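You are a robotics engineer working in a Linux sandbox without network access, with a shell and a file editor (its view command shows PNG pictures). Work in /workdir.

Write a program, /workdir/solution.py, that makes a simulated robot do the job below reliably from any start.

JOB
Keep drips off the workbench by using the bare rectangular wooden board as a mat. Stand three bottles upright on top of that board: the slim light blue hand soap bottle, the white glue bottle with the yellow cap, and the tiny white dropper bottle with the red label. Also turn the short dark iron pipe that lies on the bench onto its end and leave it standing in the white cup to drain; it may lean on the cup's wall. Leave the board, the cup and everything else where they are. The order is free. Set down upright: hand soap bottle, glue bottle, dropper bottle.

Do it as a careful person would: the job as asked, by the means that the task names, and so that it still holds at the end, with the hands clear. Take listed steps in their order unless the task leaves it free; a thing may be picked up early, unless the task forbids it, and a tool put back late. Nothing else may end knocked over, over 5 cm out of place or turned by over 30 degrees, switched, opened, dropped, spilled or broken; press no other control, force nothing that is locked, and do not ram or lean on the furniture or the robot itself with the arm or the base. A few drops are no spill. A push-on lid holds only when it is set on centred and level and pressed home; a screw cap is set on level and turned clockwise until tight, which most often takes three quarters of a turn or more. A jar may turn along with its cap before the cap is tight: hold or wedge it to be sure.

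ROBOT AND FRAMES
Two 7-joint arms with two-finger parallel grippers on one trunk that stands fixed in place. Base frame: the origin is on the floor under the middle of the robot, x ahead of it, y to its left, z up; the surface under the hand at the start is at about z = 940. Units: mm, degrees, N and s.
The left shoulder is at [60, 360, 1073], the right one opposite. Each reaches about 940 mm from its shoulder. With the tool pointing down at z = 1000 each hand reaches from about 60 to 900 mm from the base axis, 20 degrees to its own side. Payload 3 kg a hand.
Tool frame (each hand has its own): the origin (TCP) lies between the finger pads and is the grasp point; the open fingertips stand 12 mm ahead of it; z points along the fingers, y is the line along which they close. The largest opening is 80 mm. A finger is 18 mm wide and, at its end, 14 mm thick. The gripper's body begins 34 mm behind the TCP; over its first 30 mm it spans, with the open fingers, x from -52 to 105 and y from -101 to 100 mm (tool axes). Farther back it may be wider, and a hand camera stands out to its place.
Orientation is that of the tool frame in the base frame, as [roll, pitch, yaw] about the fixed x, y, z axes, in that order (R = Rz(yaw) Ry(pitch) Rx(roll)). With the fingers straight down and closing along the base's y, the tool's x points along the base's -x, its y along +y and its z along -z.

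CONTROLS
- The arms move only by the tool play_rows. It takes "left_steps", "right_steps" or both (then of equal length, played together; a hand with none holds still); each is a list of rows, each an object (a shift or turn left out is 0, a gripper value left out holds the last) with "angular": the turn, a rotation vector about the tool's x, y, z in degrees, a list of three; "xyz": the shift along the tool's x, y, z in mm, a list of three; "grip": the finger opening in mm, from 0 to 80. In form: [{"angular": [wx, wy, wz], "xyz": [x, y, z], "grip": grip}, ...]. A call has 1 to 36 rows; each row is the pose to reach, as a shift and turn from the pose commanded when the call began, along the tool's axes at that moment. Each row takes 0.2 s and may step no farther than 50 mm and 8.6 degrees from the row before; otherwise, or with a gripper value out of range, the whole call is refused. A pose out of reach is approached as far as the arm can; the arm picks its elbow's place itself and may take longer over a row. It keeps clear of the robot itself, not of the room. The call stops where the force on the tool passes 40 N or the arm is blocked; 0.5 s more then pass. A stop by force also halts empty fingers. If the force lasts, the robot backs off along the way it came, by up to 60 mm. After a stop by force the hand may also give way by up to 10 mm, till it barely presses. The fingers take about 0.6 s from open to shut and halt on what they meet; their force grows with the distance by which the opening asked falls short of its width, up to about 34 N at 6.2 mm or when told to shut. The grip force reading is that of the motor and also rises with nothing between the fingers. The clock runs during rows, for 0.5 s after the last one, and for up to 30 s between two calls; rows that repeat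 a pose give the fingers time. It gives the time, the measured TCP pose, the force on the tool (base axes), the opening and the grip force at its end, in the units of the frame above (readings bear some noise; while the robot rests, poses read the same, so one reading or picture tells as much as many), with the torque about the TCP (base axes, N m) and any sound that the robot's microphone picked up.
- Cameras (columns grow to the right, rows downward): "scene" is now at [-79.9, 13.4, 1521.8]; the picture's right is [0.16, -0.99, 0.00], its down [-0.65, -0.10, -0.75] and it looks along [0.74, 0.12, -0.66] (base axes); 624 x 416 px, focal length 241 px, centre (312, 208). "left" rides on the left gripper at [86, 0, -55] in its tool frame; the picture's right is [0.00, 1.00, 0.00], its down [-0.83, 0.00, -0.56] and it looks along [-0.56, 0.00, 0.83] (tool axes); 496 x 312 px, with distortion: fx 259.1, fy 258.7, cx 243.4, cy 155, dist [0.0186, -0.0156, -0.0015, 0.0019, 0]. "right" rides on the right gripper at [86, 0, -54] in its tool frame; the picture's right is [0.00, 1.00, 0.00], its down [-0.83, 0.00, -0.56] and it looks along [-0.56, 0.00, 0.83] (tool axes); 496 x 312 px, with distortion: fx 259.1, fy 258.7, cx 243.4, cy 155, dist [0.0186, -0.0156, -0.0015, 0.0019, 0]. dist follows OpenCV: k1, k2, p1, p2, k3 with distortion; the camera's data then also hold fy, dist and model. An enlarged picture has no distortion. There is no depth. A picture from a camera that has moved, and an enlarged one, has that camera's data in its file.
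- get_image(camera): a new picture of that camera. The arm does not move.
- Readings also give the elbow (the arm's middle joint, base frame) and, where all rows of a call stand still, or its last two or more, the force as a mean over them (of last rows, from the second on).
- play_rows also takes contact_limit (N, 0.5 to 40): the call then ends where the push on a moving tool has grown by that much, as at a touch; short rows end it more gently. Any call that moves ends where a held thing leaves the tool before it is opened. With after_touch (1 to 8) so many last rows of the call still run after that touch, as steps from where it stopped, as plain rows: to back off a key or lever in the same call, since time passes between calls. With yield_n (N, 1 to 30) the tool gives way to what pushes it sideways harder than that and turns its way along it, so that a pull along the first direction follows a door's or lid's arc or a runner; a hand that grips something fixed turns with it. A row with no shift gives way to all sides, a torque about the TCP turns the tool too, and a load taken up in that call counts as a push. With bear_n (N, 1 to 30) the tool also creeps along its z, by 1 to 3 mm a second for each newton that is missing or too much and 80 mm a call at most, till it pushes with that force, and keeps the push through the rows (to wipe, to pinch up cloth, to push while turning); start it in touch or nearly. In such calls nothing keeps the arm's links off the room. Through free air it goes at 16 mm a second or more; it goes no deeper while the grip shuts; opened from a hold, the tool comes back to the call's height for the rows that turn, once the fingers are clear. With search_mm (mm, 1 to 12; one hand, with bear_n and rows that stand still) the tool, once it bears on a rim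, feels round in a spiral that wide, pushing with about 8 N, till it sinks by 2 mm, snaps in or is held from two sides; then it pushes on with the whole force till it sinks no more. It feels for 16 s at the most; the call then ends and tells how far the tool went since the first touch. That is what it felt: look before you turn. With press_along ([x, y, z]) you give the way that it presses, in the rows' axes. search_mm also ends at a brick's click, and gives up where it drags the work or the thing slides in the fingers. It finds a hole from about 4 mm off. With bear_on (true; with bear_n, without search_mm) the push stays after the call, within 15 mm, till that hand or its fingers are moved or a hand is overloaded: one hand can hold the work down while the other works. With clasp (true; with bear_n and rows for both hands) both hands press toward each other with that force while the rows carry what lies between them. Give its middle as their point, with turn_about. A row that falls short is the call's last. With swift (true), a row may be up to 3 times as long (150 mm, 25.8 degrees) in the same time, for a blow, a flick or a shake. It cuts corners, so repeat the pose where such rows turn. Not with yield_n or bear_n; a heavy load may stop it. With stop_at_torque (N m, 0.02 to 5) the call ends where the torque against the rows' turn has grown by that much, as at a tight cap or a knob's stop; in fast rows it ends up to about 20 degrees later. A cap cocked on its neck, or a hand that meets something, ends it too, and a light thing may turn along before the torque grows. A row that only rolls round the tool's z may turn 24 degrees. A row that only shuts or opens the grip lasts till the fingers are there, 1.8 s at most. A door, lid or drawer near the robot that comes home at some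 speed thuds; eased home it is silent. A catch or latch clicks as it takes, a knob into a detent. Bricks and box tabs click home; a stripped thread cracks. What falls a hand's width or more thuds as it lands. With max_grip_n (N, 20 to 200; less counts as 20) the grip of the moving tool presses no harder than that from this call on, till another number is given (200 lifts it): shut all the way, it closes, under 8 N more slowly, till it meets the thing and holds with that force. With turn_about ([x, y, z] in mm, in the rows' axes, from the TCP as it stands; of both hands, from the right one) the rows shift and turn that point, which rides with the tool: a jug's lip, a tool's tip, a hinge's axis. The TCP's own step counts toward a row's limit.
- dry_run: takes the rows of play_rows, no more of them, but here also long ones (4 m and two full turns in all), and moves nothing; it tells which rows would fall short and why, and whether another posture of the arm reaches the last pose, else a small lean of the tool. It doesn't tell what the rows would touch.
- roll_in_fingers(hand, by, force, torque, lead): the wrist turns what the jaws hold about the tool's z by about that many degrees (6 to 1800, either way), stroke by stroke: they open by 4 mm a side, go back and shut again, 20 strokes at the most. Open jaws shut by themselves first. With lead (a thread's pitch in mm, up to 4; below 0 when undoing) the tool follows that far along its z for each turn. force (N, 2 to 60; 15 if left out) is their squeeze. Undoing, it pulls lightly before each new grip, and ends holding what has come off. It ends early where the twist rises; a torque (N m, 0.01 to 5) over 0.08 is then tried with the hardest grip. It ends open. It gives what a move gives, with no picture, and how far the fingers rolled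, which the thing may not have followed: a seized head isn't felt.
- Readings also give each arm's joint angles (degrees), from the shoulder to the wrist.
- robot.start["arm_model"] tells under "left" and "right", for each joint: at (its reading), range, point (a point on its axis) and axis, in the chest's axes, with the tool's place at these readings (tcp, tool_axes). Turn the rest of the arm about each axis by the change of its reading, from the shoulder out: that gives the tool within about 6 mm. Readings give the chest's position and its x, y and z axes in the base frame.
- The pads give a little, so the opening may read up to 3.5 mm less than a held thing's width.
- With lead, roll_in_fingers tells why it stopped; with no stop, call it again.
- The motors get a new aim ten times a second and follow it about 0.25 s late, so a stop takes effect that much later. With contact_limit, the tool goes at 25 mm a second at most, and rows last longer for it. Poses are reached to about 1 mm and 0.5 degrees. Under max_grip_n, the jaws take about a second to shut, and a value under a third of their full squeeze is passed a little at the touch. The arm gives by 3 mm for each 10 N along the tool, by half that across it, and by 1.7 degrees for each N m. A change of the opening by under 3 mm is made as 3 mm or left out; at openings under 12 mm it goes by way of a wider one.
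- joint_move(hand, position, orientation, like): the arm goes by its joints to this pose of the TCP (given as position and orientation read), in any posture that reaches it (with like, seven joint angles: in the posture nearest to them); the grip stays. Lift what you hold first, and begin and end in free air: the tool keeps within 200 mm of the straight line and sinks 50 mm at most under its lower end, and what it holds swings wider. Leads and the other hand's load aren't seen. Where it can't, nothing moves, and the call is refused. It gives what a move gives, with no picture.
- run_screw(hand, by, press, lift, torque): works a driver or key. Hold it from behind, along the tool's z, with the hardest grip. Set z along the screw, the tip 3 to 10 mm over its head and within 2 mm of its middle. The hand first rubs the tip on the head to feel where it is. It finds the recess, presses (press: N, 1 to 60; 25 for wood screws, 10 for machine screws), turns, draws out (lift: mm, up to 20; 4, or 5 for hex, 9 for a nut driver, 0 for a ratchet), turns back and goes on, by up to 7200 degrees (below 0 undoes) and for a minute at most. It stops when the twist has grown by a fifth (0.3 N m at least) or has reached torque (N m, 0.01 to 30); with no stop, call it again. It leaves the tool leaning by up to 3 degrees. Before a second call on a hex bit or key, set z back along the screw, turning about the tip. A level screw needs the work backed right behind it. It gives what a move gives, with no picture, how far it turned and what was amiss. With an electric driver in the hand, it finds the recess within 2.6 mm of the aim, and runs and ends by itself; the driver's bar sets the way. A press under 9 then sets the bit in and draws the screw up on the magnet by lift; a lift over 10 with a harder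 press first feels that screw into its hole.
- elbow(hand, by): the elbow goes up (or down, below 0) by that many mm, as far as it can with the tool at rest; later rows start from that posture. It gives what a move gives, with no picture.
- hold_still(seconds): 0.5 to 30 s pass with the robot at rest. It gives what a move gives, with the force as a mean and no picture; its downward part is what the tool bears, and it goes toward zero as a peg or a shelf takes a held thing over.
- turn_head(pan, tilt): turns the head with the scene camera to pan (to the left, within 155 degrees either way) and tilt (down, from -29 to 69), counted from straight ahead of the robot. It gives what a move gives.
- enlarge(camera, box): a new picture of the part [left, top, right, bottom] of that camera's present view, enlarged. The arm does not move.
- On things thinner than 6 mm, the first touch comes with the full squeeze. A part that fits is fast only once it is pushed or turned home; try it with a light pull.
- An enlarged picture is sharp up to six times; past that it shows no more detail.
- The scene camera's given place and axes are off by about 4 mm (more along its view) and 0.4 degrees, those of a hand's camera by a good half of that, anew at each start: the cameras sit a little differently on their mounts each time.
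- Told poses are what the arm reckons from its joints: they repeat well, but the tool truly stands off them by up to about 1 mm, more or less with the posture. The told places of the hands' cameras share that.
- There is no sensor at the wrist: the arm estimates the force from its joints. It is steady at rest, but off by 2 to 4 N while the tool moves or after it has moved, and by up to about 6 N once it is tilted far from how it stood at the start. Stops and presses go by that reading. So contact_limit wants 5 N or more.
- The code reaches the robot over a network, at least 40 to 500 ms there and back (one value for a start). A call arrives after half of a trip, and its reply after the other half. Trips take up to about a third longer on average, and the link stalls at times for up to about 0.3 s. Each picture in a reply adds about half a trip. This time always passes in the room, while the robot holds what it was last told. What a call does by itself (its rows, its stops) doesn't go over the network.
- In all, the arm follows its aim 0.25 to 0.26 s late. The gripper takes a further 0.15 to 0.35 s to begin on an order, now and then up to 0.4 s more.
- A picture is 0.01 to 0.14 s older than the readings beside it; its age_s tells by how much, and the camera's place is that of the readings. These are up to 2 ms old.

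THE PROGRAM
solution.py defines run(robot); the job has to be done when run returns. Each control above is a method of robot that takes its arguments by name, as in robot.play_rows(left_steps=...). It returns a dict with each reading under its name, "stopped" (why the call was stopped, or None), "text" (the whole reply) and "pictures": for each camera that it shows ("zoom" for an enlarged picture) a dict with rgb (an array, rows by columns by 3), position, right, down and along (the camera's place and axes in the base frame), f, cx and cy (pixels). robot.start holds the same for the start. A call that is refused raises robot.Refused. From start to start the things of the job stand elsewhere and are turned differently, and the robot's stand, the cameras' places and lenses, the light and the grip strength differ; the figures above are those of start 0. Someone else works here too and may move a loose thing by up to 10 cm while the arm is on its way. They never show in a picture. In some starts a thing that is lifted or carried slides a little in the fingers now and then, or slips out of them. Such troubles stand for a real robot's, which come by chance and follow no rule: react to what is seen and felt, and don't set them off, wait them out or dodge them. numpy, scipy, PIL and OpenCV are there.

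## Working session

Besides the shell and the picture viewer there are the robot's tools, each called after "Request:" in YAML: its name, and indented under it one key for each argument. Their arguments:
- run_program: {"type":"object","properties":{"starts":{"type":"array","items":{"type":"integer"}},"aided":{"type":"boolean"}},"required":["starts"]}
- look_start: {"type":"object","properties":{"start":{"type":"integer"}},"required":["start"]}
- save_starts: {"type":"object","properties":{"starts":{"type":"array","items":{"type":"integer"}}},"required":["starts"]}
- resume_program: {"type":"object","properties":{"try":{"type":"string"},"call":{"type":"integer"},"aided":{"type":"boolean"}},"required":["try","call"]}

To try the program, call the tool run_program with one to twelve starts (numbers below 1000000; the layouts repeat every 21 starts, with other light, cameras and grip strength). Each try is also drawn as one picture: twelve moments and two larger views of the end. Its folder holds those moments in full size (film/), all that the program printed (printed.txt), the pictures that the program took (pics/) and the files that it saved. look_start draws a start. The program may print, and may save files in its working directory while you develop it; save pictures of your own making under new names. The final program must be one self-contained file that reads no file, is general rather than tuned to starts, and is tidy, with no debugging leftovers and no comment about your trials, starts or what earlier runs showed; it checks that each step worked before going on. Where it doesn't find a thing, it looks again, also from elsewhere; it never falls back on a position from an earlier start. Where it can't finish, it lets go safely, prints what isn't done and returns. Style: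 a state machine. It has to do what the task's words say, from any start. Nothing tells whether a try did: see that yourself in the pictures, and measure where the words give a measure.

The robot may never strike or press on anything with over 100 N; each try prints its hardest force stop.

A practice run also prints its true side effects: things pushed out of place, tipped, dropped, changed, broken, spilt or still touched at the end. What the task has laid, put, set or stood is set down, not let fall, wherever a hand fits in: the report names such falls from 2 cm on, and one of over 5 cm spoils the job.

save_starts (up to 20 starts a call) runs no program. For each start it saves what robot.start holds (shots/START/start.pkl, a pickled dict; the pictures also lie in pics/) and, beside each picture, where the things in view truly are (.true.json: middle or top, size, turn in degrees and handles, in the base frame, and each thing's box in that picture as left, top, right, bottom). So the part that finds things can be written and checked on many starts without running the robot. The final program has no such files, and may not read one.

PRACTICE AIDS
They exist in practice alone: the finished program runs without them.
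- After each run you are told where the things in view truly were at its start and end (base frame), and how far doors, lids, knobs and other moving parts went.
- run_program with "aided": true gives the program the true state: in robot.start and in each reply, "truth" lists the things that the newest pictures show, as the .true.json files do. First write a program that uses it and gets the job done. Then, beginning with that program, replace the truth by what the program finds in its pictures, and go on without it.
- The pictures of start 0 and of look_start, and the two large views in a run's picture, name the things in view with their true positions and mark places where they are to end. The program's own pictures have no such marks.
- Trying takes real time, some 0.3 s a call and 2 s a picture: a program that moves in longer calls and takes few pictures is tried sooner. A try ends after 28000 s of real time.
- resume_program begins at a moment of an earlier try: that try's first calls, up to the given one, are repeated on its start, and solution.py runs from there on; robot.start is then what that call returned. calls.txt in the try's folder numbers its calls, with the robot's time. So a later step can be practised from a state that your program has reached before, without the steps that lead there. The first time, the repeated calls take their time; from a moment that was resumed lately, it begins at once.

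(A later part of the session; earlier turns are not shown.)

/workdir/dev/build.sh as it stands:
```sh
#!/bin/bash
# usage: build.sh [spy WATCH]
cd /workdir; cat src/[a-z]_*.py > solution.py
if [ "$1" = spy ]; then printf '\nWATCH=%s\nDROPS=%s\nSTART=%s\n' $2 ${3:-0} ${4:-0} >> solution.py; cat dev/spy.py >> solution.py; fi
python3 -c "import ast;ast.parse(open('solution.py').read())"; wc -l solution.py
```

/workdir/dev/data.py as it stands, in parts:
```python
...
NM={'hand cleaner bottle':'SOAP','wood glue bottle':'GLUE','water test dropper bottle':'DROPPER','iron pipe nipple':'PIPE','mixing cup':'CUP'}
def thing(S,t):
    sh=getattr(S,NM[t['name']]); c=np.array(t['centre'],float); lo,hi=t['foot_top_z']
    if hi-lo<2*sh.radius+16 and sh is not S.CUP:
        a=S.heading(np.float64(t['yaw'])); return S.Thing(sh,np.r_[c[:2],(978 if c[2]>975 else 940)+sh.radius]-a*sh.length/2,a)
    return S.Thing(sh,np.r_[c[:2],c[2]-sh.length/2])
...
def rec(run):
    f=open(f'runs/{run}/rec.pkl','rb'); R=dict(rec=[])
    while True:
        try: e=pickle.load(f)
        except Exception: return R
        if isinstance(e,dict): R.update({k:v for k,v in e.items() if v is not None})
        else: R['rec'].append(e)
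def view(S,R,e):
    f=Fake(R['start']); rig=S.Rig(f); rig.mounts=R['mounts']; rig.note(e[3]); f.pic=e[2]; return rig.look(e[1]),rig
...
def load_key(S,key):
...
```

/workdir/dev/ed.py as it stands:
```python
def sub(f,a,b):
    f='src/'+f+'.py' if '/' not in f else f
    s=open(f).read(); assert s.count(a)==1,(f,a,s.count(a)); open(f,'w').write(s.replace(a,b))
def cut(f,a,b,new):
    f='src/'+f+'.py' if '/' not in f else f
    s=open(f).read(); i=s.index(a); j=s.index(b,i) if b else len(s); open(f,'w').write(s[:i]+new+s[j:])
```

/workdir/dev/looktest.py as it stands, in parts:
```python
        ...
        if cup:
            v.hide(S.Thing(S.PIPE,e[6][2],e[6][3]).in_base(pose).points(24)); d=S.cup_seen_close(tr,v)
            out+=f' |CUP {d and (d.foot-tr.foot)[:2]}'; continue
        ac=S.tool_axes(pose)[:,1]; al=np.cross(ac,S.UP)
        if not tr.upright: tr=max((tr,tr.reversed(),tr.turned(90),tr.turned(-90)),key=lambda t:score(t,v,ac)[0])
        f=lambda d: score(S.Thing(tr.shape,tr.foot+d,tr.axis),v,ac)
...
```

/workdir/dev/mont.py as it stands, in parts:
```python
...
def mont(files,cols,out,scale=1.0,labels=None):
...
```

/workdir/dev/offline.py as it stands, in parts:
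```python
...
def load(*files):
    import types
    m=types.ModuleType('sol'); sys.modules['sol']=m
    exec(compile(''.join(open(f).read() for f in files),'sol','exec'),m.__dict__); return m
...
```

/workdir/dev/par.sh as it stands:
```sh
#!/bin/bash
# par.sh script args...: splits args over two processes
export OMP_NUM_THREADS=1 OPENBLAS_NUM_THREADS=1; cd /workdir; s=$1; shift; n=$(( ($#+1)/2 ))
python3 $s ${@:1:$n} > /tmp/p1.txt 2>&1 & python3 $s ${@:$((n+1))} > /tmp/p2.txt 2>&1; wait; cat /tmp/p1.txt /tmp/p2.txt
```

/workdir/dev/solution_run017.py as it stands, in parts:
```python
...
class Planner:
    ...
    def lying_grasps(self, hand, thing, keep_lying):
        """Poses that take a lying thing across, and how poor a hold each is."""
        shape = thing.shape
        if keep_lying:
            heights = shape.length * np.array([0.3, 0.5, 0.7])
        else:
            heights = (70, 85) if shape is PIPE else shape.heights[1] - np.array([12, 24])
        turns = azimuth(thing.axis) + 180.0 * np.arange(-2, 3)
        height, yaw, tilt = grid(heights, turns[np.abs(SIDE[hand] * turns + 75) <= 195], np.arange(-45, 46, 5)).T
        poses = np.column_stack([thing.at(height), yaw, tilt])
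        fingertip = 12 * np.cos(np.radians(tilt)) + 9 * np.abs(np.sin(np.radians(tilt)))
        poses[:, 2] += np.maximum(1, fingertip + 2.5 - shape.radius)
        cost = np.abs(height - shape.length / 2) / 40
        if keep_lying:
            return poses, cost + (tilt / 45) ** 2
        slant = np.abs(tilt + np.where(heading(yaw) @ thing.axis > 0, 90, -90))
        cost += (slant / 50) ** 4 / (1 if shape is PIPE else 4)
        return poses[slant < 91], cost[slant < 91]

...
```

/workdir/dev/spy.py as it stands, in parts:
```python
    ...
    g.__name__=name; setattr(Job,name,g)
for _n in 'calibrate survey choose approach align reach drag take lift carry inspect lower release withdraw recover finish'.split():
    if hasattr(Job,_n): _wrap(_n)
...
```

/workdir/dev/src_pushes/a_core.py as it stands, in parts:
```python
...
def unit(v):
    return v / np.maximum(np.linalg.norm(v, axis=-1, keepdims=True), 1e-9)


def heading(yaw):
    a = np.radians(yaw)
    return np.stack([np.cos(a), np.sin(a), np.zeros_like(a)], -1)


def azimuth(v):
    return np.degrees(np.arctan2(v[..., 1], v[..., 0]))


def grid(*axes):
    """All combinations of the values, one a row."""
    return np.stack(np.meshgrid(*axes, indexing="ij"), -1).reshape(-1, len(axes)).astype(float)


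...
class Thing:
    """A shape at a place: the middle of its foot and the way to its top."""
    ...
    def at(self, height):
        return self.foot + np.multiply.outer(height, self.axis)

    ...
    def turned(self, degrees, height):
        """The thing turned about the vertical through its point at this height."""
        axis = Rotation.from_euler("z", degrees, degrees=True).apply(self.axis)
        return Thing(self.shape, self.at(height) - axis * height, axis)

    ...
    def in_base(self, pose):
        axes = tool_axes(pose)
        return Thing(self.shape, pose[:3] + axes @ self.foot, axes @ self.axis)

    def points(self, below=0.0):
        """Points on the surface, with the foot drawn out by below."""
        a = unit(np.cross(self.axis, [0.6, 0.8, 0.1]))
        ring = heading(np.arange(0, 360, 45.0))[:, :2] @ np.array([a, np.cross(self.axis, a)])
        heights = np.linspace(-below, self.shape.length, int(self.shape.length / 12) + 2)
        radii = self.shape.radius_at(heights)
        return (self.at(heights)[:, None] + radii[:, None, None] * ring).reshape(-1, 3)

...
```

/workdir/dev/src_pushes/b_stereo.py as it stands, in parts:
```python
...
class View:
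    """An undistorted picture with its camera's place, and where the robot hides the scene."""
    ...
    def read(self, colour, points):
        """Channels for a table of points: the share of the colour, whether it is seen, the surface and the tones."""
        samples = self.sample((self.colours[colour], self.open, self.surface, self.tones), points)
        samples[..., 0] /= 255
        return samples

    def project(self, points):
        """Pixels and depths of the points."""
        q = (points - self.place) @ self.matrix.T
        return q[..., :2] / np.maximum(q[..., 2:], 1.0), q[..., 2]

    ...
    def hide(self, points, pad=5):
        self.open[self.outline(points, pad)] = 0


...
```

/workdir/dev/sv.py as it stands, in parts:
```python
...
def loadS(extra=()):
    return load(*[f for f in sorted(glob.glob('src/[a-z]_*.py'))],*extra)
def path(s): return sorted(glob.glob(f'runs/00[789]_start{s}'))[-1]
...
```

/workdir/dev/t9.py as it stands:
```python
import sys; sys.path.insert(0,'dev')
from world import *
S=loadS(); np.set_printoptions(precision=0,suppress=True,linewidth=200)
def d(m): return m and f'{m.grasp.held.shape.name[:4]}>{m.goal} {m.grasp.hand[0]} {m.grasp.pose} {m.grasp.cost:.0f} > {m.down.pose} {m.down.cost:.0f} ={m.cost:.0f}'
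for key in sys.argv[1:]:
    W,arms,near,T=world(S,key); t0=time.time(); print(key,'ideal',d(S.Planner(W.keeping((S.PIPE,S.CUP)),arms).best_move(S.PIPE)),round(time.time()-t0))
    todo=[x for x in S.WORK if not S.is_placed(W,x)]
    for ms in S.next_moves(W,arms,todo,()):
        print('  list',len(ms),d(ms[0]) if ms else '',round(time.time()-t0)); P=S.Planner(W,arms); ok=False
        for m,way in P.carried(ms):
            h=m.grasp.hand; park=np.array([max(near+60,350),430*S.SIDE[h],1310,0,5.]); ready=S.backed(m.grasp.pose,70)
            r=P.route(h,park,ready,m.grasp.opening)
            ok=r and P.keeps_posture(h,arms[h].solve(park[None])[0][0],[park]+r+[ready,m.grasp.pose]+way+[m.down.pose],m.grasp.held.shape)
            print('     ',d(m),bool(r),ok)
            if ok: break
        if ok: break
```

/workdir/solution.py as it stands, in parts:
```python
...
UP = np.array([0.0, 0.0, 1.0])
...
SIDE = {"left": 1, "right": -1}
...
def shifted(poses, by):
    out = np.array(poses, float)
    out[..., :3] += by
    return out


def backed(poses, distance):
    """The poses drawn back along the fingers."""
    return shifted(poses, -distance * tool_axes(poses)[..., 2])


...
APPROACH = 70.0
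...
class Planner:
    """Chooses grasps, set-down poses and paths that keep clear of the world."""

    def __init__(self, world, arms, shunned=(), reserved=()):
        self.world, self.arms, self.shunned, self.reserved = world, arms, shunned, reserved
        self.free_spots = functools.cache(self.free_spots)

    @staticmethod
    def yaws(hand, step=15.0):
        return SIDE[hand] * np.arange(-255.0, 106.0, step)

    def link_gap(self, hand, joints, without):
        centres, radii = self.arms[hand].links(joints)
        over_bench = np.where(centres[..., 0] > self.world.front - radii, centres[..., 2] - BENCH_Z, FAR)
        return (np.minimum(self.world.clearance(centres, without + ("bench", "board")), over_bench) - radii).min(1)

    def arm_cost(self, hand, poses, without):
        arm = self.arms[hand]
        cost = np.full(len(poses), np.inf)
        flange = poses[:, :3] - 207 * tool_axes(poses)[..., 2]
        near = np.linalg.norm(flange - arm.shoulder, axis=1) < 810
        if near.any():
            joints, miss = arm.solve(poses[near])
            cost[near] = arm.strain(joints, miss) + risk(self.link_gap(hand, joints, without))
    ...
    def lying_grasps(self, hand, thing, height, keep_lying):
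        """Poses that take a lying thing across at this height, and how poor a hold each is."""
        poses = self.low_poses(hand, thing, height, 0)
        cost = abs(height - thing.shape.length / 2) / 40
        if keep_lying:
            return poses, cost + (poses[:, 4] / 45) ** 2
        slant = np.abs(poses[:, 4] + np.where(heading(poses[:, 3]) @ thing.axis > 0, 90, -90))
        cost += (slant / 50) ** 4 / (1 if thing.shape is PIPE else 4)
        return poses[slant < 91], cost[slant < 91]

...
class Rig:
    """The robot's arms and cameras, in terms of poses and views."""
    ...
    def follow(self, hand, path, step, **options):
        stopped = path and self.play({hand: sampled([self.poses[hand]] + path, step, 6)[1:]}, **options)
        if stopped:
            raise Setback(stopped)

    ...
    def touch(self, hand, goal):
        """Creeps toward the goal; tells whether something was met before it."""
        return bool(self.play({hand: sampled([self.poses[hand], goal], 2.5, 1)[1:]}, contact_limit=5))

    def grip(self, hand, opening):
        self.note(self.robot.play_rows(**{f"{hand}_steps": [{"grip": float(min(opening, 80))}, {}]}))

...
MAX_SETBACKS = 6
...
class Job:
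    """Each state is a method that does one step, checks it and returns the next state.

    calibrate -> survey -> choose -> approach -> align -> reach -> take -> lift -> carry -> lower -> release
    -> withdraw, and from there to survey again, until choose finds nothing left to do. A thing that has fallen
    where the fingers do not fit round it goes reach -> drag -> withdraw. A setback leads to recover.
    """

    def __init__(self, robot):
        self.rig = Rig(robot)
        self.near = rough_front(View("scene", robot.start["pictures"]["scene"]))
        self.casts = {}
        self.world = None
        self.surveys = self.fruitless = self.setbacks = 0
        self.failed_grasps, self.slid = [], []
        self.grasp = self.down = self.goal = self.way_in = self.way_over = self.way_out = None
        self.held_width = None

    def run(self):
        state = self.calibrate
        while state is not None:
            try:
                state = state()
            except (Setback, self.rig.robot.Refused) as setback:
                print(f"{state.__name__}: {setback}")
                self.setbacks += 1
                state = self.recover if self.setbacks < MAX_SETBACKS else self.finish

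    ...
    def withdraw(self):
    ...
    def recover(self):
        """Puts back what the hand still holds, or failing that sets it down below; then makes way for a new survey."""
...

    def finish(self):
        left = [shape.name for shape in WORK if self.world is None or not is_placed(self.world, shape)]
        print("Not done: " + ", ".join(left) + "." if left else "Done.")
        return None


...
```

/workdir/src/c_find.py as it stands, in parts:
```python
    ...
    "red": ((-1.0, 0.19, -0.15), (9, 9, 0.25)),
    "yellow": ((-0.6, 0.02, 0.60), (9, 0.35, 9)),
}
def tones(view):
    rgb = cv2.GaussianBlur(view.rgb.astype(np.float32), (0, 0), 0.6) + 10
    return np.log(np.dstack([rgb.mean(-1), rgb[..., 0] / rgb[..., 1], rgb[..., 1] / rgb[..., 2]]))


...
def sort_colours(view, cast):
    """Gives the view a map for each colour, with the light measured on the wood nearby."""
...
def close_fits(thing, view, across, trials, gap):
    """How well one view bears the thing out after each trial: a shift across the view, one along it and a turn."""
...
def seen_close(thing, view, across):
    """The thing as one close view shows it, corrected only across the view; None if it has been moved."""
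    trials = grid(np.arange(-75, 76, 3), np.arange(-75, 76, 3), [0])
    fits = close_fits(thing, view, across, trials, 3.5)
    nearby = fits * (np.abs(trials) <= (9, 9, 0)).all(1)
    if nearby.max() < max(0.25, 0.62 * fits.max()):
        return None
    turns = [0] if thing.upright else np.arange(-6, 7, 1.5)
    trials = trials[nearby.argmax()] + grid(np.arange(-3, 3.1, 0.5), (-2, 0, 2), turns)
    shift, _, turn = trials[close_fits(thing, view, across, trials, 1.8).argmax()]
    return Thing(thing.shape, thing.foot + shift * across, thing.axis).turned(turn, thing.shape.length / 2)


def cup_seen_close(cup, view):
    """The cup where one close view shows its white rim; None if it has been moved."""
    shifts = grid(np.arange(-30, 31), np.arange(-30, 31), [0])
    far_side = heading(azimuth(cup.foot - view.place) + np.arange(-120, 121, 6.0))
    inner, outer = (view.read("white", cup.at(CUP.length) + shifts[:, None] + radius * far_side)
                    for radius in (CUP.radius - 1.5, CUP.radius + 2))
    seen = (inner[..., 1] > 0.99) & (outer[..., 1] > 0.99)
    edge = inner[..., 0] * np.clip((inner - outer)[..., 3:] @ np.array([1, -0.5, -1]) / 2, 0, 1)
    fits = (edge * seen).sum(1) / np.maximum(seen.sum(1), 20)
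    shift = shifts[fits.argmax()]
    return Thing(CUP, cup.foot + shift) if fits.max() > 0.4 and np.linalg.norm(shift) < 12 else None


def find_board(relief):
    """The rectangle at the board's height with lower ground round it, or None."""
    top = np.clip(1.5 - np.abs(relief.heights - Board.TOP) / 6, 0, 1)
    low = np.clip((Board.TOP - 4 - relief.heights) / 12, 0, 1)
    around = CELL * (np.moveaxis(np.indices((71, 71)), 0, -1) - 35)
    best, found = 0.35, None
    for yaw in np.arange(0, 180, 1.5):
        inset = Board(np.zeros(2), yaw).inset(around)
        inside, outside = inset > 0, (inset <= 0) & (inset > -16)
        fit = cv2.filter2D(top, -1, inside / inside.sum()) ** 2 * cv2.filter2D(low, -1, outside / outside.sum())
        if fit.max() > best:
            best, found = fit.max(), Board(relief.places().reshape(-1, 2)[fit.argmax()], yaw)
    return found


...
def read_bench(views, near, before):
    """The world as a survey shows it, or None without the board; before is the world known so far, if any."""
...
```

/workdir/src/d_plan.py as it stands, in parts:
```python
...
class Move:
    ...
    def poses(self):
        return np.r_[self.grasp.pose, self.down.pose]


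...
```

```bash
cd /workdir; export OMP_NUM_THREADS=1 OPENBLAS_NUM_THREADS=1; cat > dev/toptest.py <<'E'
import sys; sys.path.insert(0,'dev')
from data import *
S=loadS(); np.set_printoptions(precision=1,suppress=True)
def rim(thing,view,mode):
    shape=thing.shape; shifts=S.grid(np.arange(-30,31),np.arange(-30,31),[0])
    ring=S.heading(S.azimuth(thing.foot-view.place)+np.arange(-120,121,6.0))
    inner,outer=(view.read(shape.bands[-1][2],thing.at(shape.length)+shifts[:,None]+r*ring) for r in (shape.radii[-1]-1.5,shape.radii[-1]+2))
    seen=(inner[...,1]>.99)&(outer[...,1]>.99); d=(inner-outer)[...,3:]
    c={'signed':d@np.array([1,-.5,-1]),'abs':np.linalg.norm(d,axis=-1),'share':np.linalg.norm(d,axis=-1)*(1-outer[...,0])}[mode]
    f=(inner[...,0]*np.clip(c/2,0,1)*seen).sum(1)/np.maximum(seen.sum(1),20); s=shifts[f.argmax()]
    return f.max(),s,f[np.linalg.norm(shifts-s,axis=1)>13].max()
def old(thing,v):
    tr=S.grid(np.arange(-9,10,3),np.arange(-9,10,3),[0]); return S.close_fits(thing,v,np.array([0,1.,0]),tr,3.5).max()
rows=[]
if __name__=='__main__':
  for run in sys.argv[1:]:
    R=rec(run)
    for e in R['rec']:
        cup=e[0] in('inspect','carry') and len(e)>6 and e[6][1]=='cup'
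        if not(cup or e[0]=='align' or e[0]=='survey' and e[5] in(1,2,3)): continue
        v=None; place=np.array(e[2]['position'])
        for n,t in e[4].items():
            if n not in NM or (n=='mixing cup')!=cup: continue
            th=thing(S,t)
            if not th.upright or th.shape is S.PIPE and abs(t['centre'][2]-994)<2: continue
            ang=np.degrees(np.arccos(S.unit(place-th.middle)[2]))
            if not cup and ang>(35 if e[0]=='align' else 22): continue
            if v is None: v,rig=view(S,R,e); S.sort_colours(v,R['casts'][e[1]])
            if cup: v.hide(S.Thing(S.PIPE,e[6][2],e[6][3]).in_base(rig.poses[e[1]]).points(24))
            o=[rim(th,v,m) for m in ('signed','abs','share')]
            rows.append((run,th.shape.name,e[0],ang,0 if cup else old(th,v),[(a,np.linalg.norm(s),b) for a,s,b in o]))
  pickle.dump(rows,open(f'/tmp/top_{sys.argv[1]}.pkl','wb'))
E
rm -f /tmp/top_*.pkl; dev/par.sh dev/toptest.py $(ls runs/*/rec.pkl | cut -d/ -f2 | grep -v 010_); python3 - <<'E'
import pickle,glob,numpy as np
np.set_printoptions(precision=2,suppress=True,linewidth=200)
R=sum((pickle.load(open(f,'rb')) for f in glob.glob('/tmp/top_*.pkl')),[])
for name in sorted({r[1] for r in R}):
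  for lo,hi in ((0,8),(8,15),(15,22),(22,90)):
    Q=[r for r in R if r[1]==name and lo<=r[3]<hi]
    if not Q: continue
    A=np.array([r[5] for r in Q]); print(name[:4],lo,hi,len(Q),'old',np.percentile([r[4] for r in Q],[0,10,50]),end=' ')
    for m in ((0,1,2) if name=='cup' else (1,2)): print('| fit',np.percentile(A[:,m,0],[0,10,50]),'err',np.percentile(A[:,m,1],[50,90,100]),'2nd',A[:,m,2].max().round(2),end=' ')
    print()
E
```

```text
cup 15 22 13 old [0. 0. 0.] | fit [0.93 0.98 1.  ] err [2.24 3.8  4.12] 2nd 0.31 | fit [0.97 0.98 1.  ] err [2. 3. 3.] 2nd 0.36 | fit [0.86 0.88 0.97] err [1.   2.   2.24] 2nd 0.25 
cup 22 90 6 old [0. 0. 0.] | fit [0.99 0.99 1.  ] err [2.   2.12 2.24] 2nd 0.26 | fit [0.99 0.99 1.  ] err [1.41 2.12 2.24] 2nd 0.32 | fit [0.95 0.95 0.97] err [1.   1.21 1.41] 2nd 0.2 
drop 0 8 10 old [0. 0. 0.] | fit [0. 0. 0.] err [42.43 42.43 42.43] 2nd 0.0 | fit [0. 0. 0.] err [42.43 42.43 42.43] 2nd 0.0 
drop 8 15 34 old [0.   0.   0.49] | fit [0.   0.   0.91] err [ 3.22 42.43 42.43] 2nd 0.63 | fit [0.  0.  0.9] err [ 3.22 42.43 42.43] 2nd 0.33 
drop 15 22 55 old [0.  0.4 0.6] | fit [0.   0.75 0.9 ] err [ 4.12  5.66 42.43] 2nd 0.89 | fit [0.   0.73 0.88] err [ 3.61  5.55 42.43] 2nd 0.77 
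drop 22 90 19 old [0.4  0.7  0.78] | fit [0.87 0.94 0.99] err [ 2.24  3.71 28.3 ] 2nd 0.91 | fit [0.85 0.94 0.99] err [2.24 3.25 4.12] 2nd 0.84 
glue 0 8 7 old [0. 0. 0.] | fit [0. 0. 0.] err [42.43 42.43 42.43] 2nd 0.28 | fit [0. 0. 0.] err [42.43 42.43 42.43] 2nd 0.03 
glue 8 15 11 old [0.43 0.44 0.53] | fit [0.99 1.   1.  ] err [1.   2.24 2.24] 2nd 0.58 | fit [0.99 1.   1.  ] err [1.   2.24 2.24] 2nd 0.09 
glue 15 22 40 old [0.   0.   0.62] | fit [0. 0. 1.] err [ 4.18 42.43 42.43] 2nd 0.85 | fit [0. 0. 1.] err [ 2.24 42.43 42.43] 2nd 0.69 
glue 22 90 12 old [0.61 0.64 0.73] | fit [0.98 1.   1.  ] err [ 5.55 13.36 15.  ] 2nd 0.98 | fit [0.85 0.98 1.  ] err [3.   4.12 5.  ] 2nd 0.76 
hand 8 15 17 old [0.02 0.02 0.04] | fit [0.   0.22 0.34] err [13.15 31.01 42.43] 2nd 0.58 | fit [0.   0.19 0.34] err [13.15 26.01 31.78] 2nd 0.47 
hand 15 22 20 old [0.58 0.62 0.67] | fit [1. 1. 1.] err [2.24 2.83 3.  ] 2nd 0.68 | fit [0.68 0.72 0.98] err [1.   2.02 2.24] 2nd 0.64 
hand 22 90 19 old [0.13 0.26 0.68] | fit [0.   0.14 1.  ] err [ 3.16 40.24 42.43] 2nd 0.77 | fit [0.   0.14 0.94] err [ 2.24 39.22 42.43] 2nd 0.66 
iron 8 15 3 old [0.39 0.39 0.42] | fit [0.97 0.97 0.97] err [1.41 2.07 2.24] 2nd 0.47 | fit [0.97 0.97 0.97] err [1.41 2.07 2.24] 2nd 0.41 
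iron 15 22 18 old [0.32 0.42 0.58] | fit [0.89 0.91 0.97] err [2.24 3.61 5.  ] 2nd 0.51 | fit [0.82 0.88 0.97] err [2.   3.06 3.61] 2nd 0.39 
iron 22 90 13 old [0.39 0.43 0.7 ] | fit [0.87 0.97 0.99] err [2.   3.13 5.  ] 2nd 0.71 | fit [0.33 0.85 0.99] err [ 1.41  3.13 28.44] 2nd 0.34 
```

```bash
cd /workdir; export OMP_NUM_THREADS=1 OPENBLAS_NUM_THREADS=1; python3 - <<'E'
import pickle,glob,numpy as np,collections
R=sum((pickle.load(open(f,'rb')) for f in glob.glob('/tmp/top_*.pkl')),[])
c=collections.Counter((r[0],r[1][:4],r[2],round(r[3]),round(float(r[4]),1),round(float(r[5][2][0]),1)) for r in R if r[5][2][0]<0.6 or r[5][2][1]>7)
print([ (k,v) for k,v in c.items()])
E
python3 - <<'E'
import sys; sys.path.insert(0,'dev')
from toptest import *
ims=[];lab=[]
for run,name in (('011_start25','hand cleaner bottle'),('015_start70','hand cleaner bottle'),('015_start65','hand cleaner bottle'),('013_start55','hand cleaner bottle'),('014_start73','hand cleaner bottle'),('011_start22','wood glue bottle'),('011_start22','water test dropper bottle'),('015_start63','water test dropper bottle')):
    R=rec(run); n=0
    for e in R['rec']:
        if not(e[0]=='align' or e[0]=='survey' and e[5] in(1,2,3)) or name not in e[4]: continue
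        th=thing(S,e[4][name]); ang=np.degrees(np.arccos(S.unit(np.array(e[2]['position'])-th.middle)[2]))
        if not th.upright or ang>(35 if e[0]=='align' else 22): continue
        v,rig=view(S,R,e); S.sort_colours(v,R['casts'][e[1]]); f=rim(th,v,'share')
        if (f[0]<.6 or np.linalg.norm(f[1])>7) and n<1:
            n+=1; im=np.ascontiguousarray(v.rgb[...,::-1]); im[v.open==0]//=2; p=v.project(th.at(np.array([0,th.shape.length])))[0].astype(int)
            cv2.line(im,tuple(p[0]),tuple(p[1]),(0,0,255),1); ims.append(im); lab.append(f'{run} {name[:5]} {e[0]} {ang:.0f}')
mont(ims,3,'dev/m1.png',1.0,labels=lab)
E
```

```text
[(('011_start33', 'hand', 'survey', 11, 0.0, 0.4), 1), (('011_start33', 'hand', 'survey', 10, 0.0, 0.3), 1), (('011_start33', 'hand', 'survey', 11, 0.0, 0.2), 2), (('011_start33', 'hand', 'survey', 10, 0.1, 0.7), 1), (('011_start33', 'hand', 'align', 31, 0.5, 0.0), 1), (('011_start33', 'hand', 'survey', 10, 0.1, 0.8), 1), (('011_start34', 'hand', 'align', 30, 0.7, 0.6), 1), (('013_start33', 'hand', 'survey', 11, 0.1, 0.6), 1), (('013_start33', 'hand', 'survey', 10, 0.0, 0.3), 1), (('013_start33', 'hand', 'align', 25, 0.3, 0.2), 1), (('013_start33', 'hand', 'survey', 11, 0.0, 0.2), 1), (('013_start33', 'hand', 'survey', 10, 0.1, 0.8), 1), (('013_start33', 'drop', 'survey', 7, 0.0, 0.0), 2), (('013_start33', 'hand', 'survey', 11, 0.1, 0.5), 1), (('013_start33', 'hand', 'survey', 10, 0.1, 0.7), 1), (('014_start77', 'drop', 'survey', 9, 0.0, 0.0), 3), (('014_start77', 'drop', 'survey', 8, 0.0, 0.0), 3), (('015_start63', 'glue', 'survey', 20, 0.0, 0.0), 3), (('015_start63', 'drop', 'survey', 15, 0.0, 0.0), 3), (('015_start63', 'glue', 'survey', 4, 0.0, 0.0), 3), (('015_start63', 'drop', 'survey', 5, 0.0, 0.0), 3), (('015_start63', 'glue', 'survey',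 17, 0.0, 0.0), 3), (('015_start63', 'iron', 'align', 30, 0.4, 0.3), 1), (('015_start70', 'hand', 'align', 30, 0.7, 0.6), 1), (('015_start70', 'hand', 'align', 29, 0.4, 0.3), 1), (('015_start75', 'hand', 'survey', 11, 0.0, 0.2), 2), (('015_start75', 'hand', 'survey', 10, 0.0, 0.1), 1), (('015_start75', 'hand', 'align', 26, 0.2, 0.0), 1), (('015_start75', 'hand', 'survey', 10, 0.0, 0.0), 1), (('015_start75', 'drop', 'survey', 8, 0.0, 0.0), 2), (('019_start105', 'glue', 'survey', 20, 0.0, 0.0), 1), (('019_start105', 'drop', 'survey', 14, 0.0, 0.0), 2), (('019_start105', 'glue', 'survey', 4, 0.0, 0.0), 1), (('019_start105', 'drop', 'survey', 5, 0.0, 0.0), 3), (('019_start105', 'glue', 'survey', 17, 0.0, 0.0), 1), (('019_start105', 'drop', 'survey', 15, 0.0, 0.0), 1), (('019_start105', 'hand', 'align', 27, 0.1, 0.5), 1), (('025_start105', 'drop', 'survey', 21, 0.0, 0.0), 3)]
```

View /workdir/dev/m1.png

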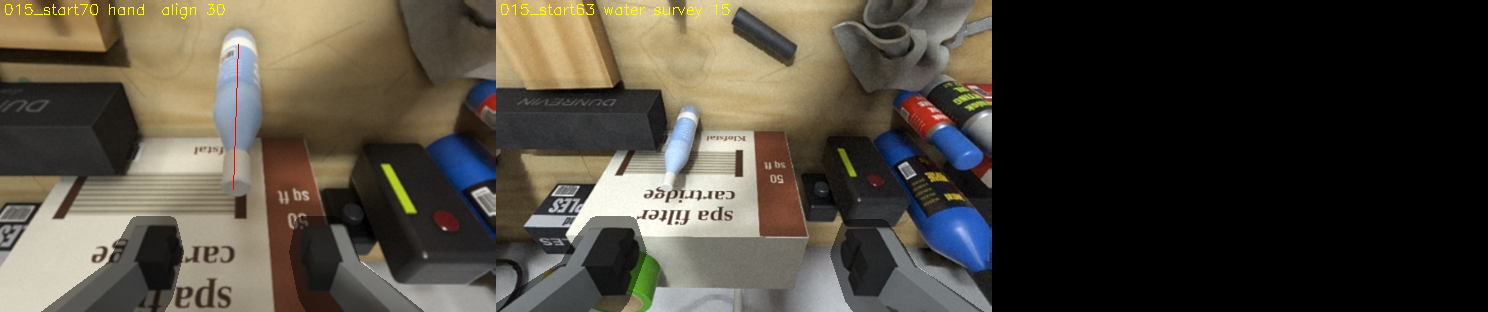

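```bash
cd /workdir; export OMP_NUM_THREADS=1 OPENBLAS_NUM_THREADS=1; python3 - <<'E'
import sys; sys.path.insert(0,'dev')
from toptest import *
ims=[];lab=[]; name='hand cleaner bottle'
for run in ('013_start33','015_start75','019_start105','015_start70'):
    R=rec(run); done=set()
    for e in R['rec']:
        if not(e[0]=='align' or e[0]=='survey' and e[5] in(1,)) or name not in e[4]: continue
        th=thing(S,e[4][name]); ang=np.degrees(np.arccos(S.unit(np.array(e[2]['position'])-th.middle)[2]))
        if not th.upright or ang>(30 if e[0]=='align' else 12) or e[0] in done: continue
        v,rig=view(S,R,e); S.sort_colours(v,R['casts'][e[1]]); f=rim(th,v,'share')
        if (f[0]<.6 or np.linalg.norm(f[1])>7):
            done.add(e[0]); im=np.ascontiguousarray(v.rgb[...,::-1]); im[v.open==0]//=2; p=v.project(th.at(np.array([0,th.shape.length])))[0].astype(int)
            cv2.line(im,tuple(p[0]),tuple(p[1]),(0,0,255),1); ims.append(im); lab.append(f'{run} {e[0]} {ang:.0f} {e[6] and e[6][0]}')
mont(ims,3,'dev/m1.png',1.0,labels=lab)
E
```

```text
(no output)
```

View /workdir/dev/m1.png

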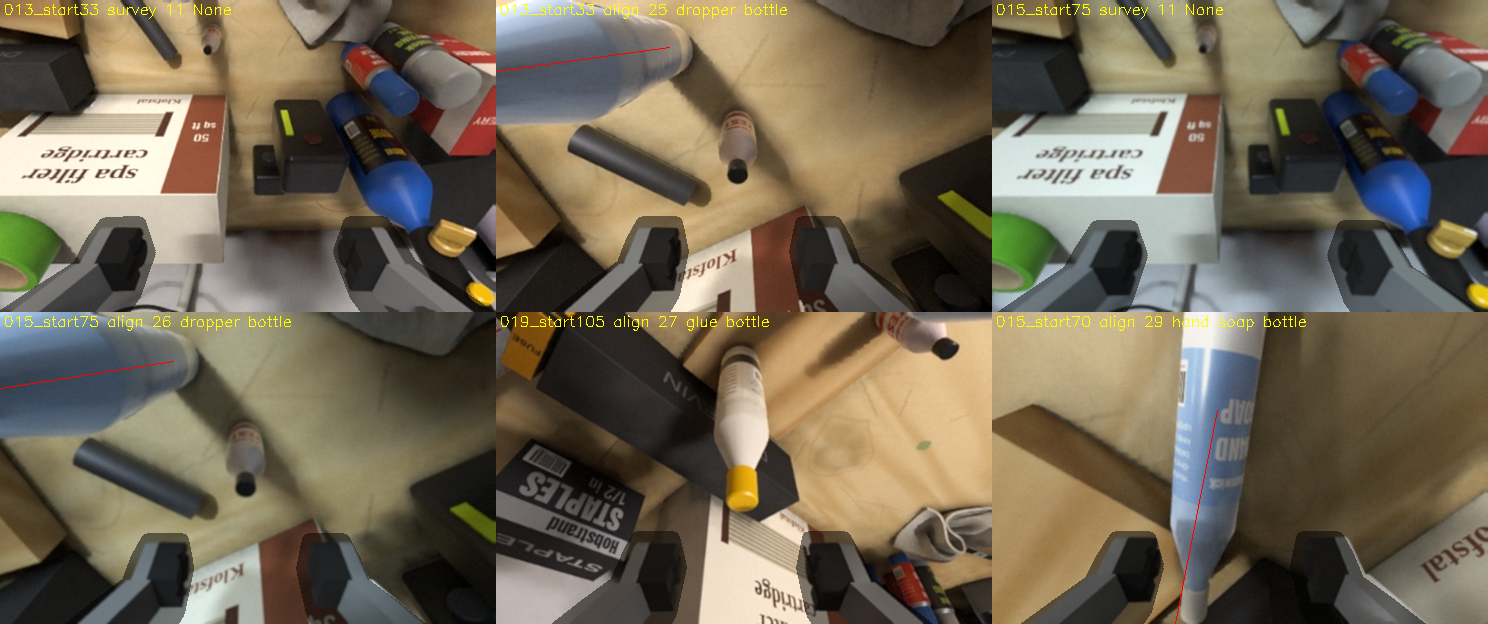

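```bash
cd /workdir; export OMP_NUM_THREADS=1 OPENBLAS_NUM_THREADS=1; PYTHONPATH=dev python3 - <<'E'
from ed import *
cut('c_find','def cup_seen_close(','def find_board(','''def top_seen_close(thing, view):
    """An upright thing where one close view from above shows the rim of its top; None if it has been moved."""
    shape = thing.shape
    shifts = grid(np.arange(-30, 31), np.arange(-30, 31), [0])
    far_side = heading(azimuth(thing.foot - view.place) + np.arange(-120, 121, 6.0))
    inner, outer = (view.read(shape.bands[-1][2], thing.at(shape.length) + shifts[:, None] + radius * far_side)
                    for radius in (shape.radii[-1] - 1.5, shape.radii[-1] + 2))
    seen = (inner[..., 1] > 0.99) & (outer[..., 1] > 0.99)
    contrast = np.linalg.norm((inner - outer)[..., 3:], axis=-1) * (1 - outer[..., 0])
    fits = (inner[..., 0] * np.minimum(contrast / 2, 1) * seen).sum(1) / np.maximum(seen.sum(1), 20)
    shift = shifts[fits.argmax()]
    return Thing(shape, thing.foot + shift) if fits.max() > 0.4 and np.linalg.norm(shift) < 12 else None


''')
sub('c_find','''    """The thing as one close view shows it, corrected only across the view; None if it has been moved."""
''','''    """The thing as one close view shows it; None if it has been moved. Its sides only tell a shift across the view."""
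    if thing.upright and unit(view.place - thing.middle)[2] > 0.95:
        return top_seen_close(thing, view)
''')
sub('f_job','cup_seen_close','top_seen_close')
sub('dev/looktest.py','cup_seen_close','top_seen_close')
sub('dev/looktest.py','tr.turned(90),tr.turned(-90)','tr.turned(90,tr.shape.length/2),tr.turned(-90,tr.shape.length/2)')
E
python3 - <<'E'
import sys,json; sys.path.insert(0,'dev')
from data import *
S=loadS(); np.set_printoptions(precision=1,suppress=True)
def V(run,n):
    d=json.load(open(f'runs/{run}/pics/{n}.json')); d['rgb']=cv2.imread(f'runs/{run}/pics/{n}.png')[...,::-1].copy(); return S.View(n[4:],d)
for n in ('344_right','398_right','451_right','504_right'):
    v=V('027_start117',n); t=S.tones(v); w=(t[...,2]>.15)&(t[...,2]<.6)&(t[...,1]>0)&(t[...,1]<.3); S.sort_colours(v,np.median(t[w],0)-S.WOOD_TONE)
    th=S.Thing(S.GLUE,np.array([419,-392,940.])); ac=v.told[1]*[1,1,0]; s=S.seen_close(th,v,ac)
    bad=[d for d in (20,40,70) for a in np.arange(0,360,45.) if S.seen_close(S.Thing(S.GLUE,th.foot+d*S.heading(a)),v,ac)]
    print(n,s and s.foot-th.foot,bad)
E
dev/par.sh dev/looktest.py 013_start25 013_start33 013_start38 013_start55 014_start64 014_start73 015_start63 015_start68 015_start74 015_start75 025_start105 | cut -c1-330
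```

```text
344_right [-1. -2.  0.] []
398_right [-1. -2.  0.] []
451_right None []
504_right [0.9 0.5 0. ] [20, 20]
start25 |iL 73 r100 e-1.0 |i 89 r100 e0.5 |CUP [-1.  0.] |d 78 r100 e1.0 |g 45 r81 e-0.5 bad[25] |h 50 r100 e0.5 bad[25, 25, 40, 70] |h 66 r100 e1.0 bad[25, 25, 40, 40] |h 61 r100 e1.0 bad[25, 25, 40, 40] |h 54 r95 e1.5 bad[25, 25, 40, 70]
start33 |d 55 r99 e0.5 bad[25, 70] |g 70 r100 e0.5 |g 65 r96 e0.5 bad[25] |h 73 r100 e-0.5 |h 74 r100 e-0.0 bad[25] |h 76 r100 e-0.5 bad[70] |iL 65 r100 e-1.0 |iL 75 r100 e-1.0 bad[25] |i 46 r100 e1.0 |CUP [-1.  0.]
start38 |d 78 r100 e0.5 |g 62 r100 e-0.0 bad[25, 25] |h 78 r100 e0.5 bad[25] |iL 45 r100 e1.0 bad[25, 40, 70] |iL 68 r100 e3.5 |iL 55 r100 e-0.0 bad[25] |i 81 r100 e-0.5 |CUP [-1.  1.]
start55 |d 56 r84 e-0.5 bad[25] |g 46 r100 e-0.0 bad[25, 25, 40, 70] |h 76 r100 e-1.5 bad[25] |iL 76 r100 e-1.5 |iL 64 r100 e-2.5 |iL 70 r100 e-1.5 |i 93 r100 e0.0
start64 |iL 30 r100 e-1.5 bad[25, 40, 70] |i 70 r100 e-1.0 |CUP [-2.  0.] |d 78 r100 e-1.0 |g 73 r100 e-0.5 |h 60 r100 e-0.5
start73 |iL 44 r100 e1.0 bad[25, 40, 70] |i 76 r100 e0.5 |CUP [0. 0.] |d 53 r100 e-1.0 |h 82 r100 e-1.5 bad[70] |g 72 r100 e0.0 bad[25]
start63 |iL 65 r100 e2.5 |i 39 r100 e0.0 |CUP [-1.  0.] |d 83 r100 e0.0 |d 82 r100 e1.0 |g 68 r100 e1.0 |h 65 r100 e-1.5 bad[25, 25]
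start68 |iL 78 r100 e-0.5 |i 63 r100 e1.0 |i 49 r100 e1.0 |CUP [0. 1.] |d 85 r100 e-2.0 |dL 84 r100 e-1.5 bad[25] |dL 82 r100 e-1.5 bad[25] |g 78 r100 e1.5 |h 72 r95 e-0.0 bad[25, 25] |h 63 r100 e-1.0 bad[25, 25] |gL 88 r100 e1.0
start74 |iL 70 r100 e0.5 |i 85 r100 e-0.5 |i 54 r100 e-0.5 |CUP [ 0. -1.] |d 81 r100 e0.5 |d 80 r100 e-0.5 |g 73 r100 e-0.5 bad[25] |g 85 r100 e-0.5 |h 66 r94 e0.0 bad[25, 25]
start75 |d 60 r100 e2.0 |h 66 r100 e1.0 |iL 60 r100 e-0.5 |i 31 r100 e0.0 bad[40] |CUP [0. 1.] |g 83 r100 e-0.5 |g 81 r100 e-0.0
start105 |iL 80 r100 e-0.0 |iL 44 r100 e4.0 |iL 64 r100 e0.5 |iL 46 r100 e1.0 bad[25] |i 41 r100 e1.0 |CUP [-1.  0.]
```

```bash
cd /workdir; export OMP_NUM_THREADS=1 OPENBLAS_NUM_THREADS=1; python3 - <<'E'
import sys,json; sys.path.insert(0,'dev')
from toptest import *
np.set_printoptions(precision=2,suppress=True)
def V(run,n):
    d=json.load(open(f'runs/{run}/pics/{n}.json')); d['rgb']=cv2.imread(f'runs/{run}/pics/{n}.png')[...,::-1].copy(); return S.View(n[4:],d)
import glob
def med(v):
    t=S.tones(v); w=(t[...,2]>.15)&(t[...,2]<.6)&(t[...,1]>0)&(t[...,1]<.3); return np.median(t[w],0)-S.WOOD_TONE
cast=np.median([med(V('027_start117',os.path.basename(f)[:-4])) for f in sorted(glob.glob('runs/027_start117/pics/0[12]*_right.png'))],0); print(cast)
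for n in ('344_right','398_right','451_right'):
    v=V('027_start117',n); S.sort_colours(v,cast); th=S.Thing(S.GLUE,np.array([419,-392,940.])); p=v.project(th.at(170.))[0].astype(int)
    print(n,rim(th,v,'share'),v.rgb[p[1],p[0]],v.tones[p[1],p[0]]*S.TONE_BLUR,v.colours['yellow'][p[1],p[0]],S.unit(v.place-th.middle)[2])
    print((v.tones[p[1]-30,p[0]]*S.TONE_BLUR),v.colours['yellow'][p[1]-30,p[0]],v.tones[p[1],p[0]-50]*S.TONE_BLUR)
E
```

```text
[4.71 0.01 0.03]
344_right (np.float64(0.9994261206650152), array([-1., -2.,  0.]), np.float64(0.004027209630826625)) [75 53  5] [-0.71  0.29  1.36] 255 0.9984092243865055
[-0.52  0.07  0.22] 0 [-0.6   0.14  0.29]
398_right (np.float64(0.9824964942001715), array([-1., -2.,  0.]), np.float64(0.018496715440982726)) [99 73  9] [-0.45  0.26  1.42] 255 0.9983924890010123
[-0.31  0.03  0.12] 0 [-0.23  0.14  0.31]
451_right (np.float64(0.22142512623856708), array([-1., -2.,  0.]), np.float64(0.09500811158156977)) [94 70  9] [-0.5   0.25  1.39] 44 0.9840821367009907
[-0.38  0.03  0.07] 0 [0.35 0.07 0.21]
```

```bash
cd /workdir; export OMP_NUM_THREADS=1 OPENBLAS_NUM_THREADS=1; sed -i 's/"yellow": ((-0.6, 0.02/"yellow": ((-1.3, 0.02/' src/c_find.py; cat > dev/alltest.py <<'E'
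import sys; sys.path.insert(0,'dev')
from data import *
S=loadS()
for k in sys.argv[1:]:
    V,T,near,b,th,casts=load_key(S,k); W=S.read_bench(V,near,None)
    print(k,' '.join(f'{s.name[:4]}:'+('MISS' if s not in W.things else f'{np.linalg.norm(W.things[s].middle-t.middle):.0f}') for s,t in th.items()),flush=True)
E
timeout 570 dev/par.sh dev/alltest.py s0 s1 s2 s3 s4 s5 s6 s7 s8 s9 s10 s11 s12 s13 s14 s15 s16 s17 s18 s19 s20
```

```text
s0 hand:2 glue:2 drop:2 iron:1 cup:1
s1 hand:2 glue:2 drop:1 iron:2 cup:4
s2 hand:4 glue:3 drop:3 iron:3 cup:2
s3 hand:5 glue:3 drop:4 iron:4 cup:1
s4 hand:2 glue:1 drop:2 iron:1 cup:3
s5 hand:4 glue:5 drop:2 iron:4 cup:4
s6 hand:2 glue:1 drop:3 iron:3 cup:3
s7 hand:3 glue:2 drop:2 iron:5 cup:3
s8 hand:3 glue:1 drop:4 iron:3 cup:4
s9 hand:2 glue:1 drop:2 iron:1 cup:4
s10 hand:4 glue:4 drop:2 iron:3 cup:4
s11 hand:2 glue:1 drop:2 iron:3 cup:2
s12 hand:4 glue:0 drop:5 iron:3 cup:6
s13 hand:1 glue:3 drop:3 iron:2 cup:4
s14 hand:2 glue:3 drop:1 iron:1 cup:2
s15 hand:2 glue:6 drop:3 iron:3 cup:7
s16 hand:1 glue:2 drop:2 iron:2 cup:3
s17 hand:1 glue:1 drop:1 iron:0 cup:3
s18 hand:1 glue:2 drop:0 iron:1 cup:2
s19 hand:3 glue:1 drop:2 iron:3 cup:2
s20 hand:1 glue:1 drop:1 iron:2 cup:4
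```

```bash
cd /workdir; export OMP_NUM_THREADS=1 OPENBLAS_NUM_THREADS=1; PYTHONPATH=dev python3 - <<'E'
from ed import *
cut('d_plan','''    @staticmethod
    def low_poses(''','        cost = abs(height - thing.shape.length / 2) / 40','''    @staticmethod
    def lying_grasps(hand, thing, height, keep_lying):
        """Poses that take a lying thing across at this height, just off the ground, and how poor a hold each is."""
        yaws = azimuth(thing.axis) + 180.0 * np.arange(-2, 3)
        heights, yaw, tilt = grid([height], yaws[np.abs(SIDE[hand] * yaws + 75) <= 195], np.arange(-45, 46, 5)).T
        fingertip = 12 * np.cos(np.radians(tilt)) + 9 * np.abs(np.sin(np.radians(tilt)))
        rise = np.maximum(1, fingertip + 2.5 - thing.shape.radius)
        poses = np.column_stack([thing.at(heights) + np.outer(rise, UP), yaw, tilt])
''')
sub('d_plan','cost + (poses[:, 4] / 45) ** 2','cost + (tilt / 45) ** 2')
sub('d_plan','np.abs(poses[:, 4] + np.where(heading(poses[:, 3]) @ thing.axis > 0, 90, -90))','np.abs(tilt + np.where(heading(yaw) @ thing.axis > 0, 90, -90))')
sub('f_job','''        self.rig = Rig(robot)
''','''        self.rig = Rig(robot)
        self.troubles = (Setback, robot.Refused)
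''')
sub('f_job','''            except (Setback, self.rig.robot.Refused) as setback:''','''            except self.troubles as setback:''')
sub('f_job','''state = self.recover if self.setbacks < MAX_SETBACKS else self.finish''','''state = self.recover if self.setbacks < MAX_SETBACKS else self.let_go''')
sub('f_job','''    def finish(self):''','''    def let_go(self):
        """Gives up: sets down what the hand still holds, and draws the hand back as far as it can."""
        if self.grasp is not None:
            with contextlib.suppress(*self.troubles):
                if self.holding:
                    self.rig.touch(self.hand, shifted(self.pose, -300 * UP))
            with contextlib.suppress(*self.troubles):
                self.rig.grip(self.hand, self.grasp.opening)
                self.rig.follow(self.hand, [backed(self.pose, APPROACH)], 5, contact_limit=9)
        return self.finish

    def finish(self):''')
sub('f_job','''    where the fingers do not fit round it goes reach -> drag -> withdraw. A setback leads to recover.
''','''    where the fingers do not fit round it goes reach -> drag -> withdraw. A setback leads to recover, and too many
    of them in a row to let_go and finish.
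''')
sub('dev/spy.py','recover finish','recover let_go finish')
E
dev/build.sh; awk 'length>120{print FILENAME": "FNR": "length}' solution.py; python3 - <<'E'
import ast,re,collections
s=open('/workdir/solution.py').read(); t=ast.parse(s); words=collections.Counter(re.findall(r'[A-Za-z_]\w*',s))
names=[n.name for n in ast.walk(t) if isinstance(n,(ast.FunctionDef,ast.ClassDef))]+[x.id for n in t.body if isinstance(n,ast.Assign) for x in n.targets if isinstance(x,ast.Name)]+[a.asname or a.name for n in t.body if isinstance(n,(ast.Import,ast.ImportFrom)) for a in n.names]
print('unused:',[n for n in names if words[n]<2])
print([l.strip() for l in s.split('\n') if re.search(r'\bopen\(|pickle|truth|print\(',l)])
E
python3 dev/t9.py 019_start105:5; dev/par.sh dev/plantest.py s0 s20 | cut -c1-400
```

```text
1746 solution.py
unused: ['OTHER']
['print(f"{state.__name__}: {setback}")', 'print("Not done: " + ", ".join(left) + "." if left else "Done.")']
019_start105:5 ideal iron>clear r [ 630. -237.  983.  165.  -50.] 10 > [ 580. -236.  983.  165.  -50.] 8 =35 5
  list 36 iron>clear r [ 630. -237.  983.  165.  -50.] 10 > [ 580. -236.  983.  165.  -50.] 8 =35 14
      iron>clear r [ 630. -237.  983.  165.  -50.] 10 > [ 580. -236.  983.  165.  -50.] 8 =35 True True
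s0: iron>end l 9+9 y59 t-40>50 @675,9,978 d287 h81| iron>cup r 2+14 y-0 t0>-0 h152 X6,72| drop>board l 2+1 y0 t0>-0 h78| glue>board r 2+2 y-0 t10>10 h78| hand>board l 6+5 y0 t40>40 h78| 51s
s20: iron>end l 9+6 y-28 t30>-60 @677,75,940 d60 h44| iron>cup r 4+14 y-0 t0>-0 h154 X3,74 q43| hand>board l 3+2 y0 t30>30 h78| drop>board l 6+8 y-45 t40>40 h174 q37| glue>board r 2+1 y-0 t10>10 h78| 49s
```

```bash
cd /workdir; sed -i '/^OTHER = /d' src/a_core.py; dev/build.sh; cp solution.py dev/solution_v3.py
```

```text
1745 solution.py
```

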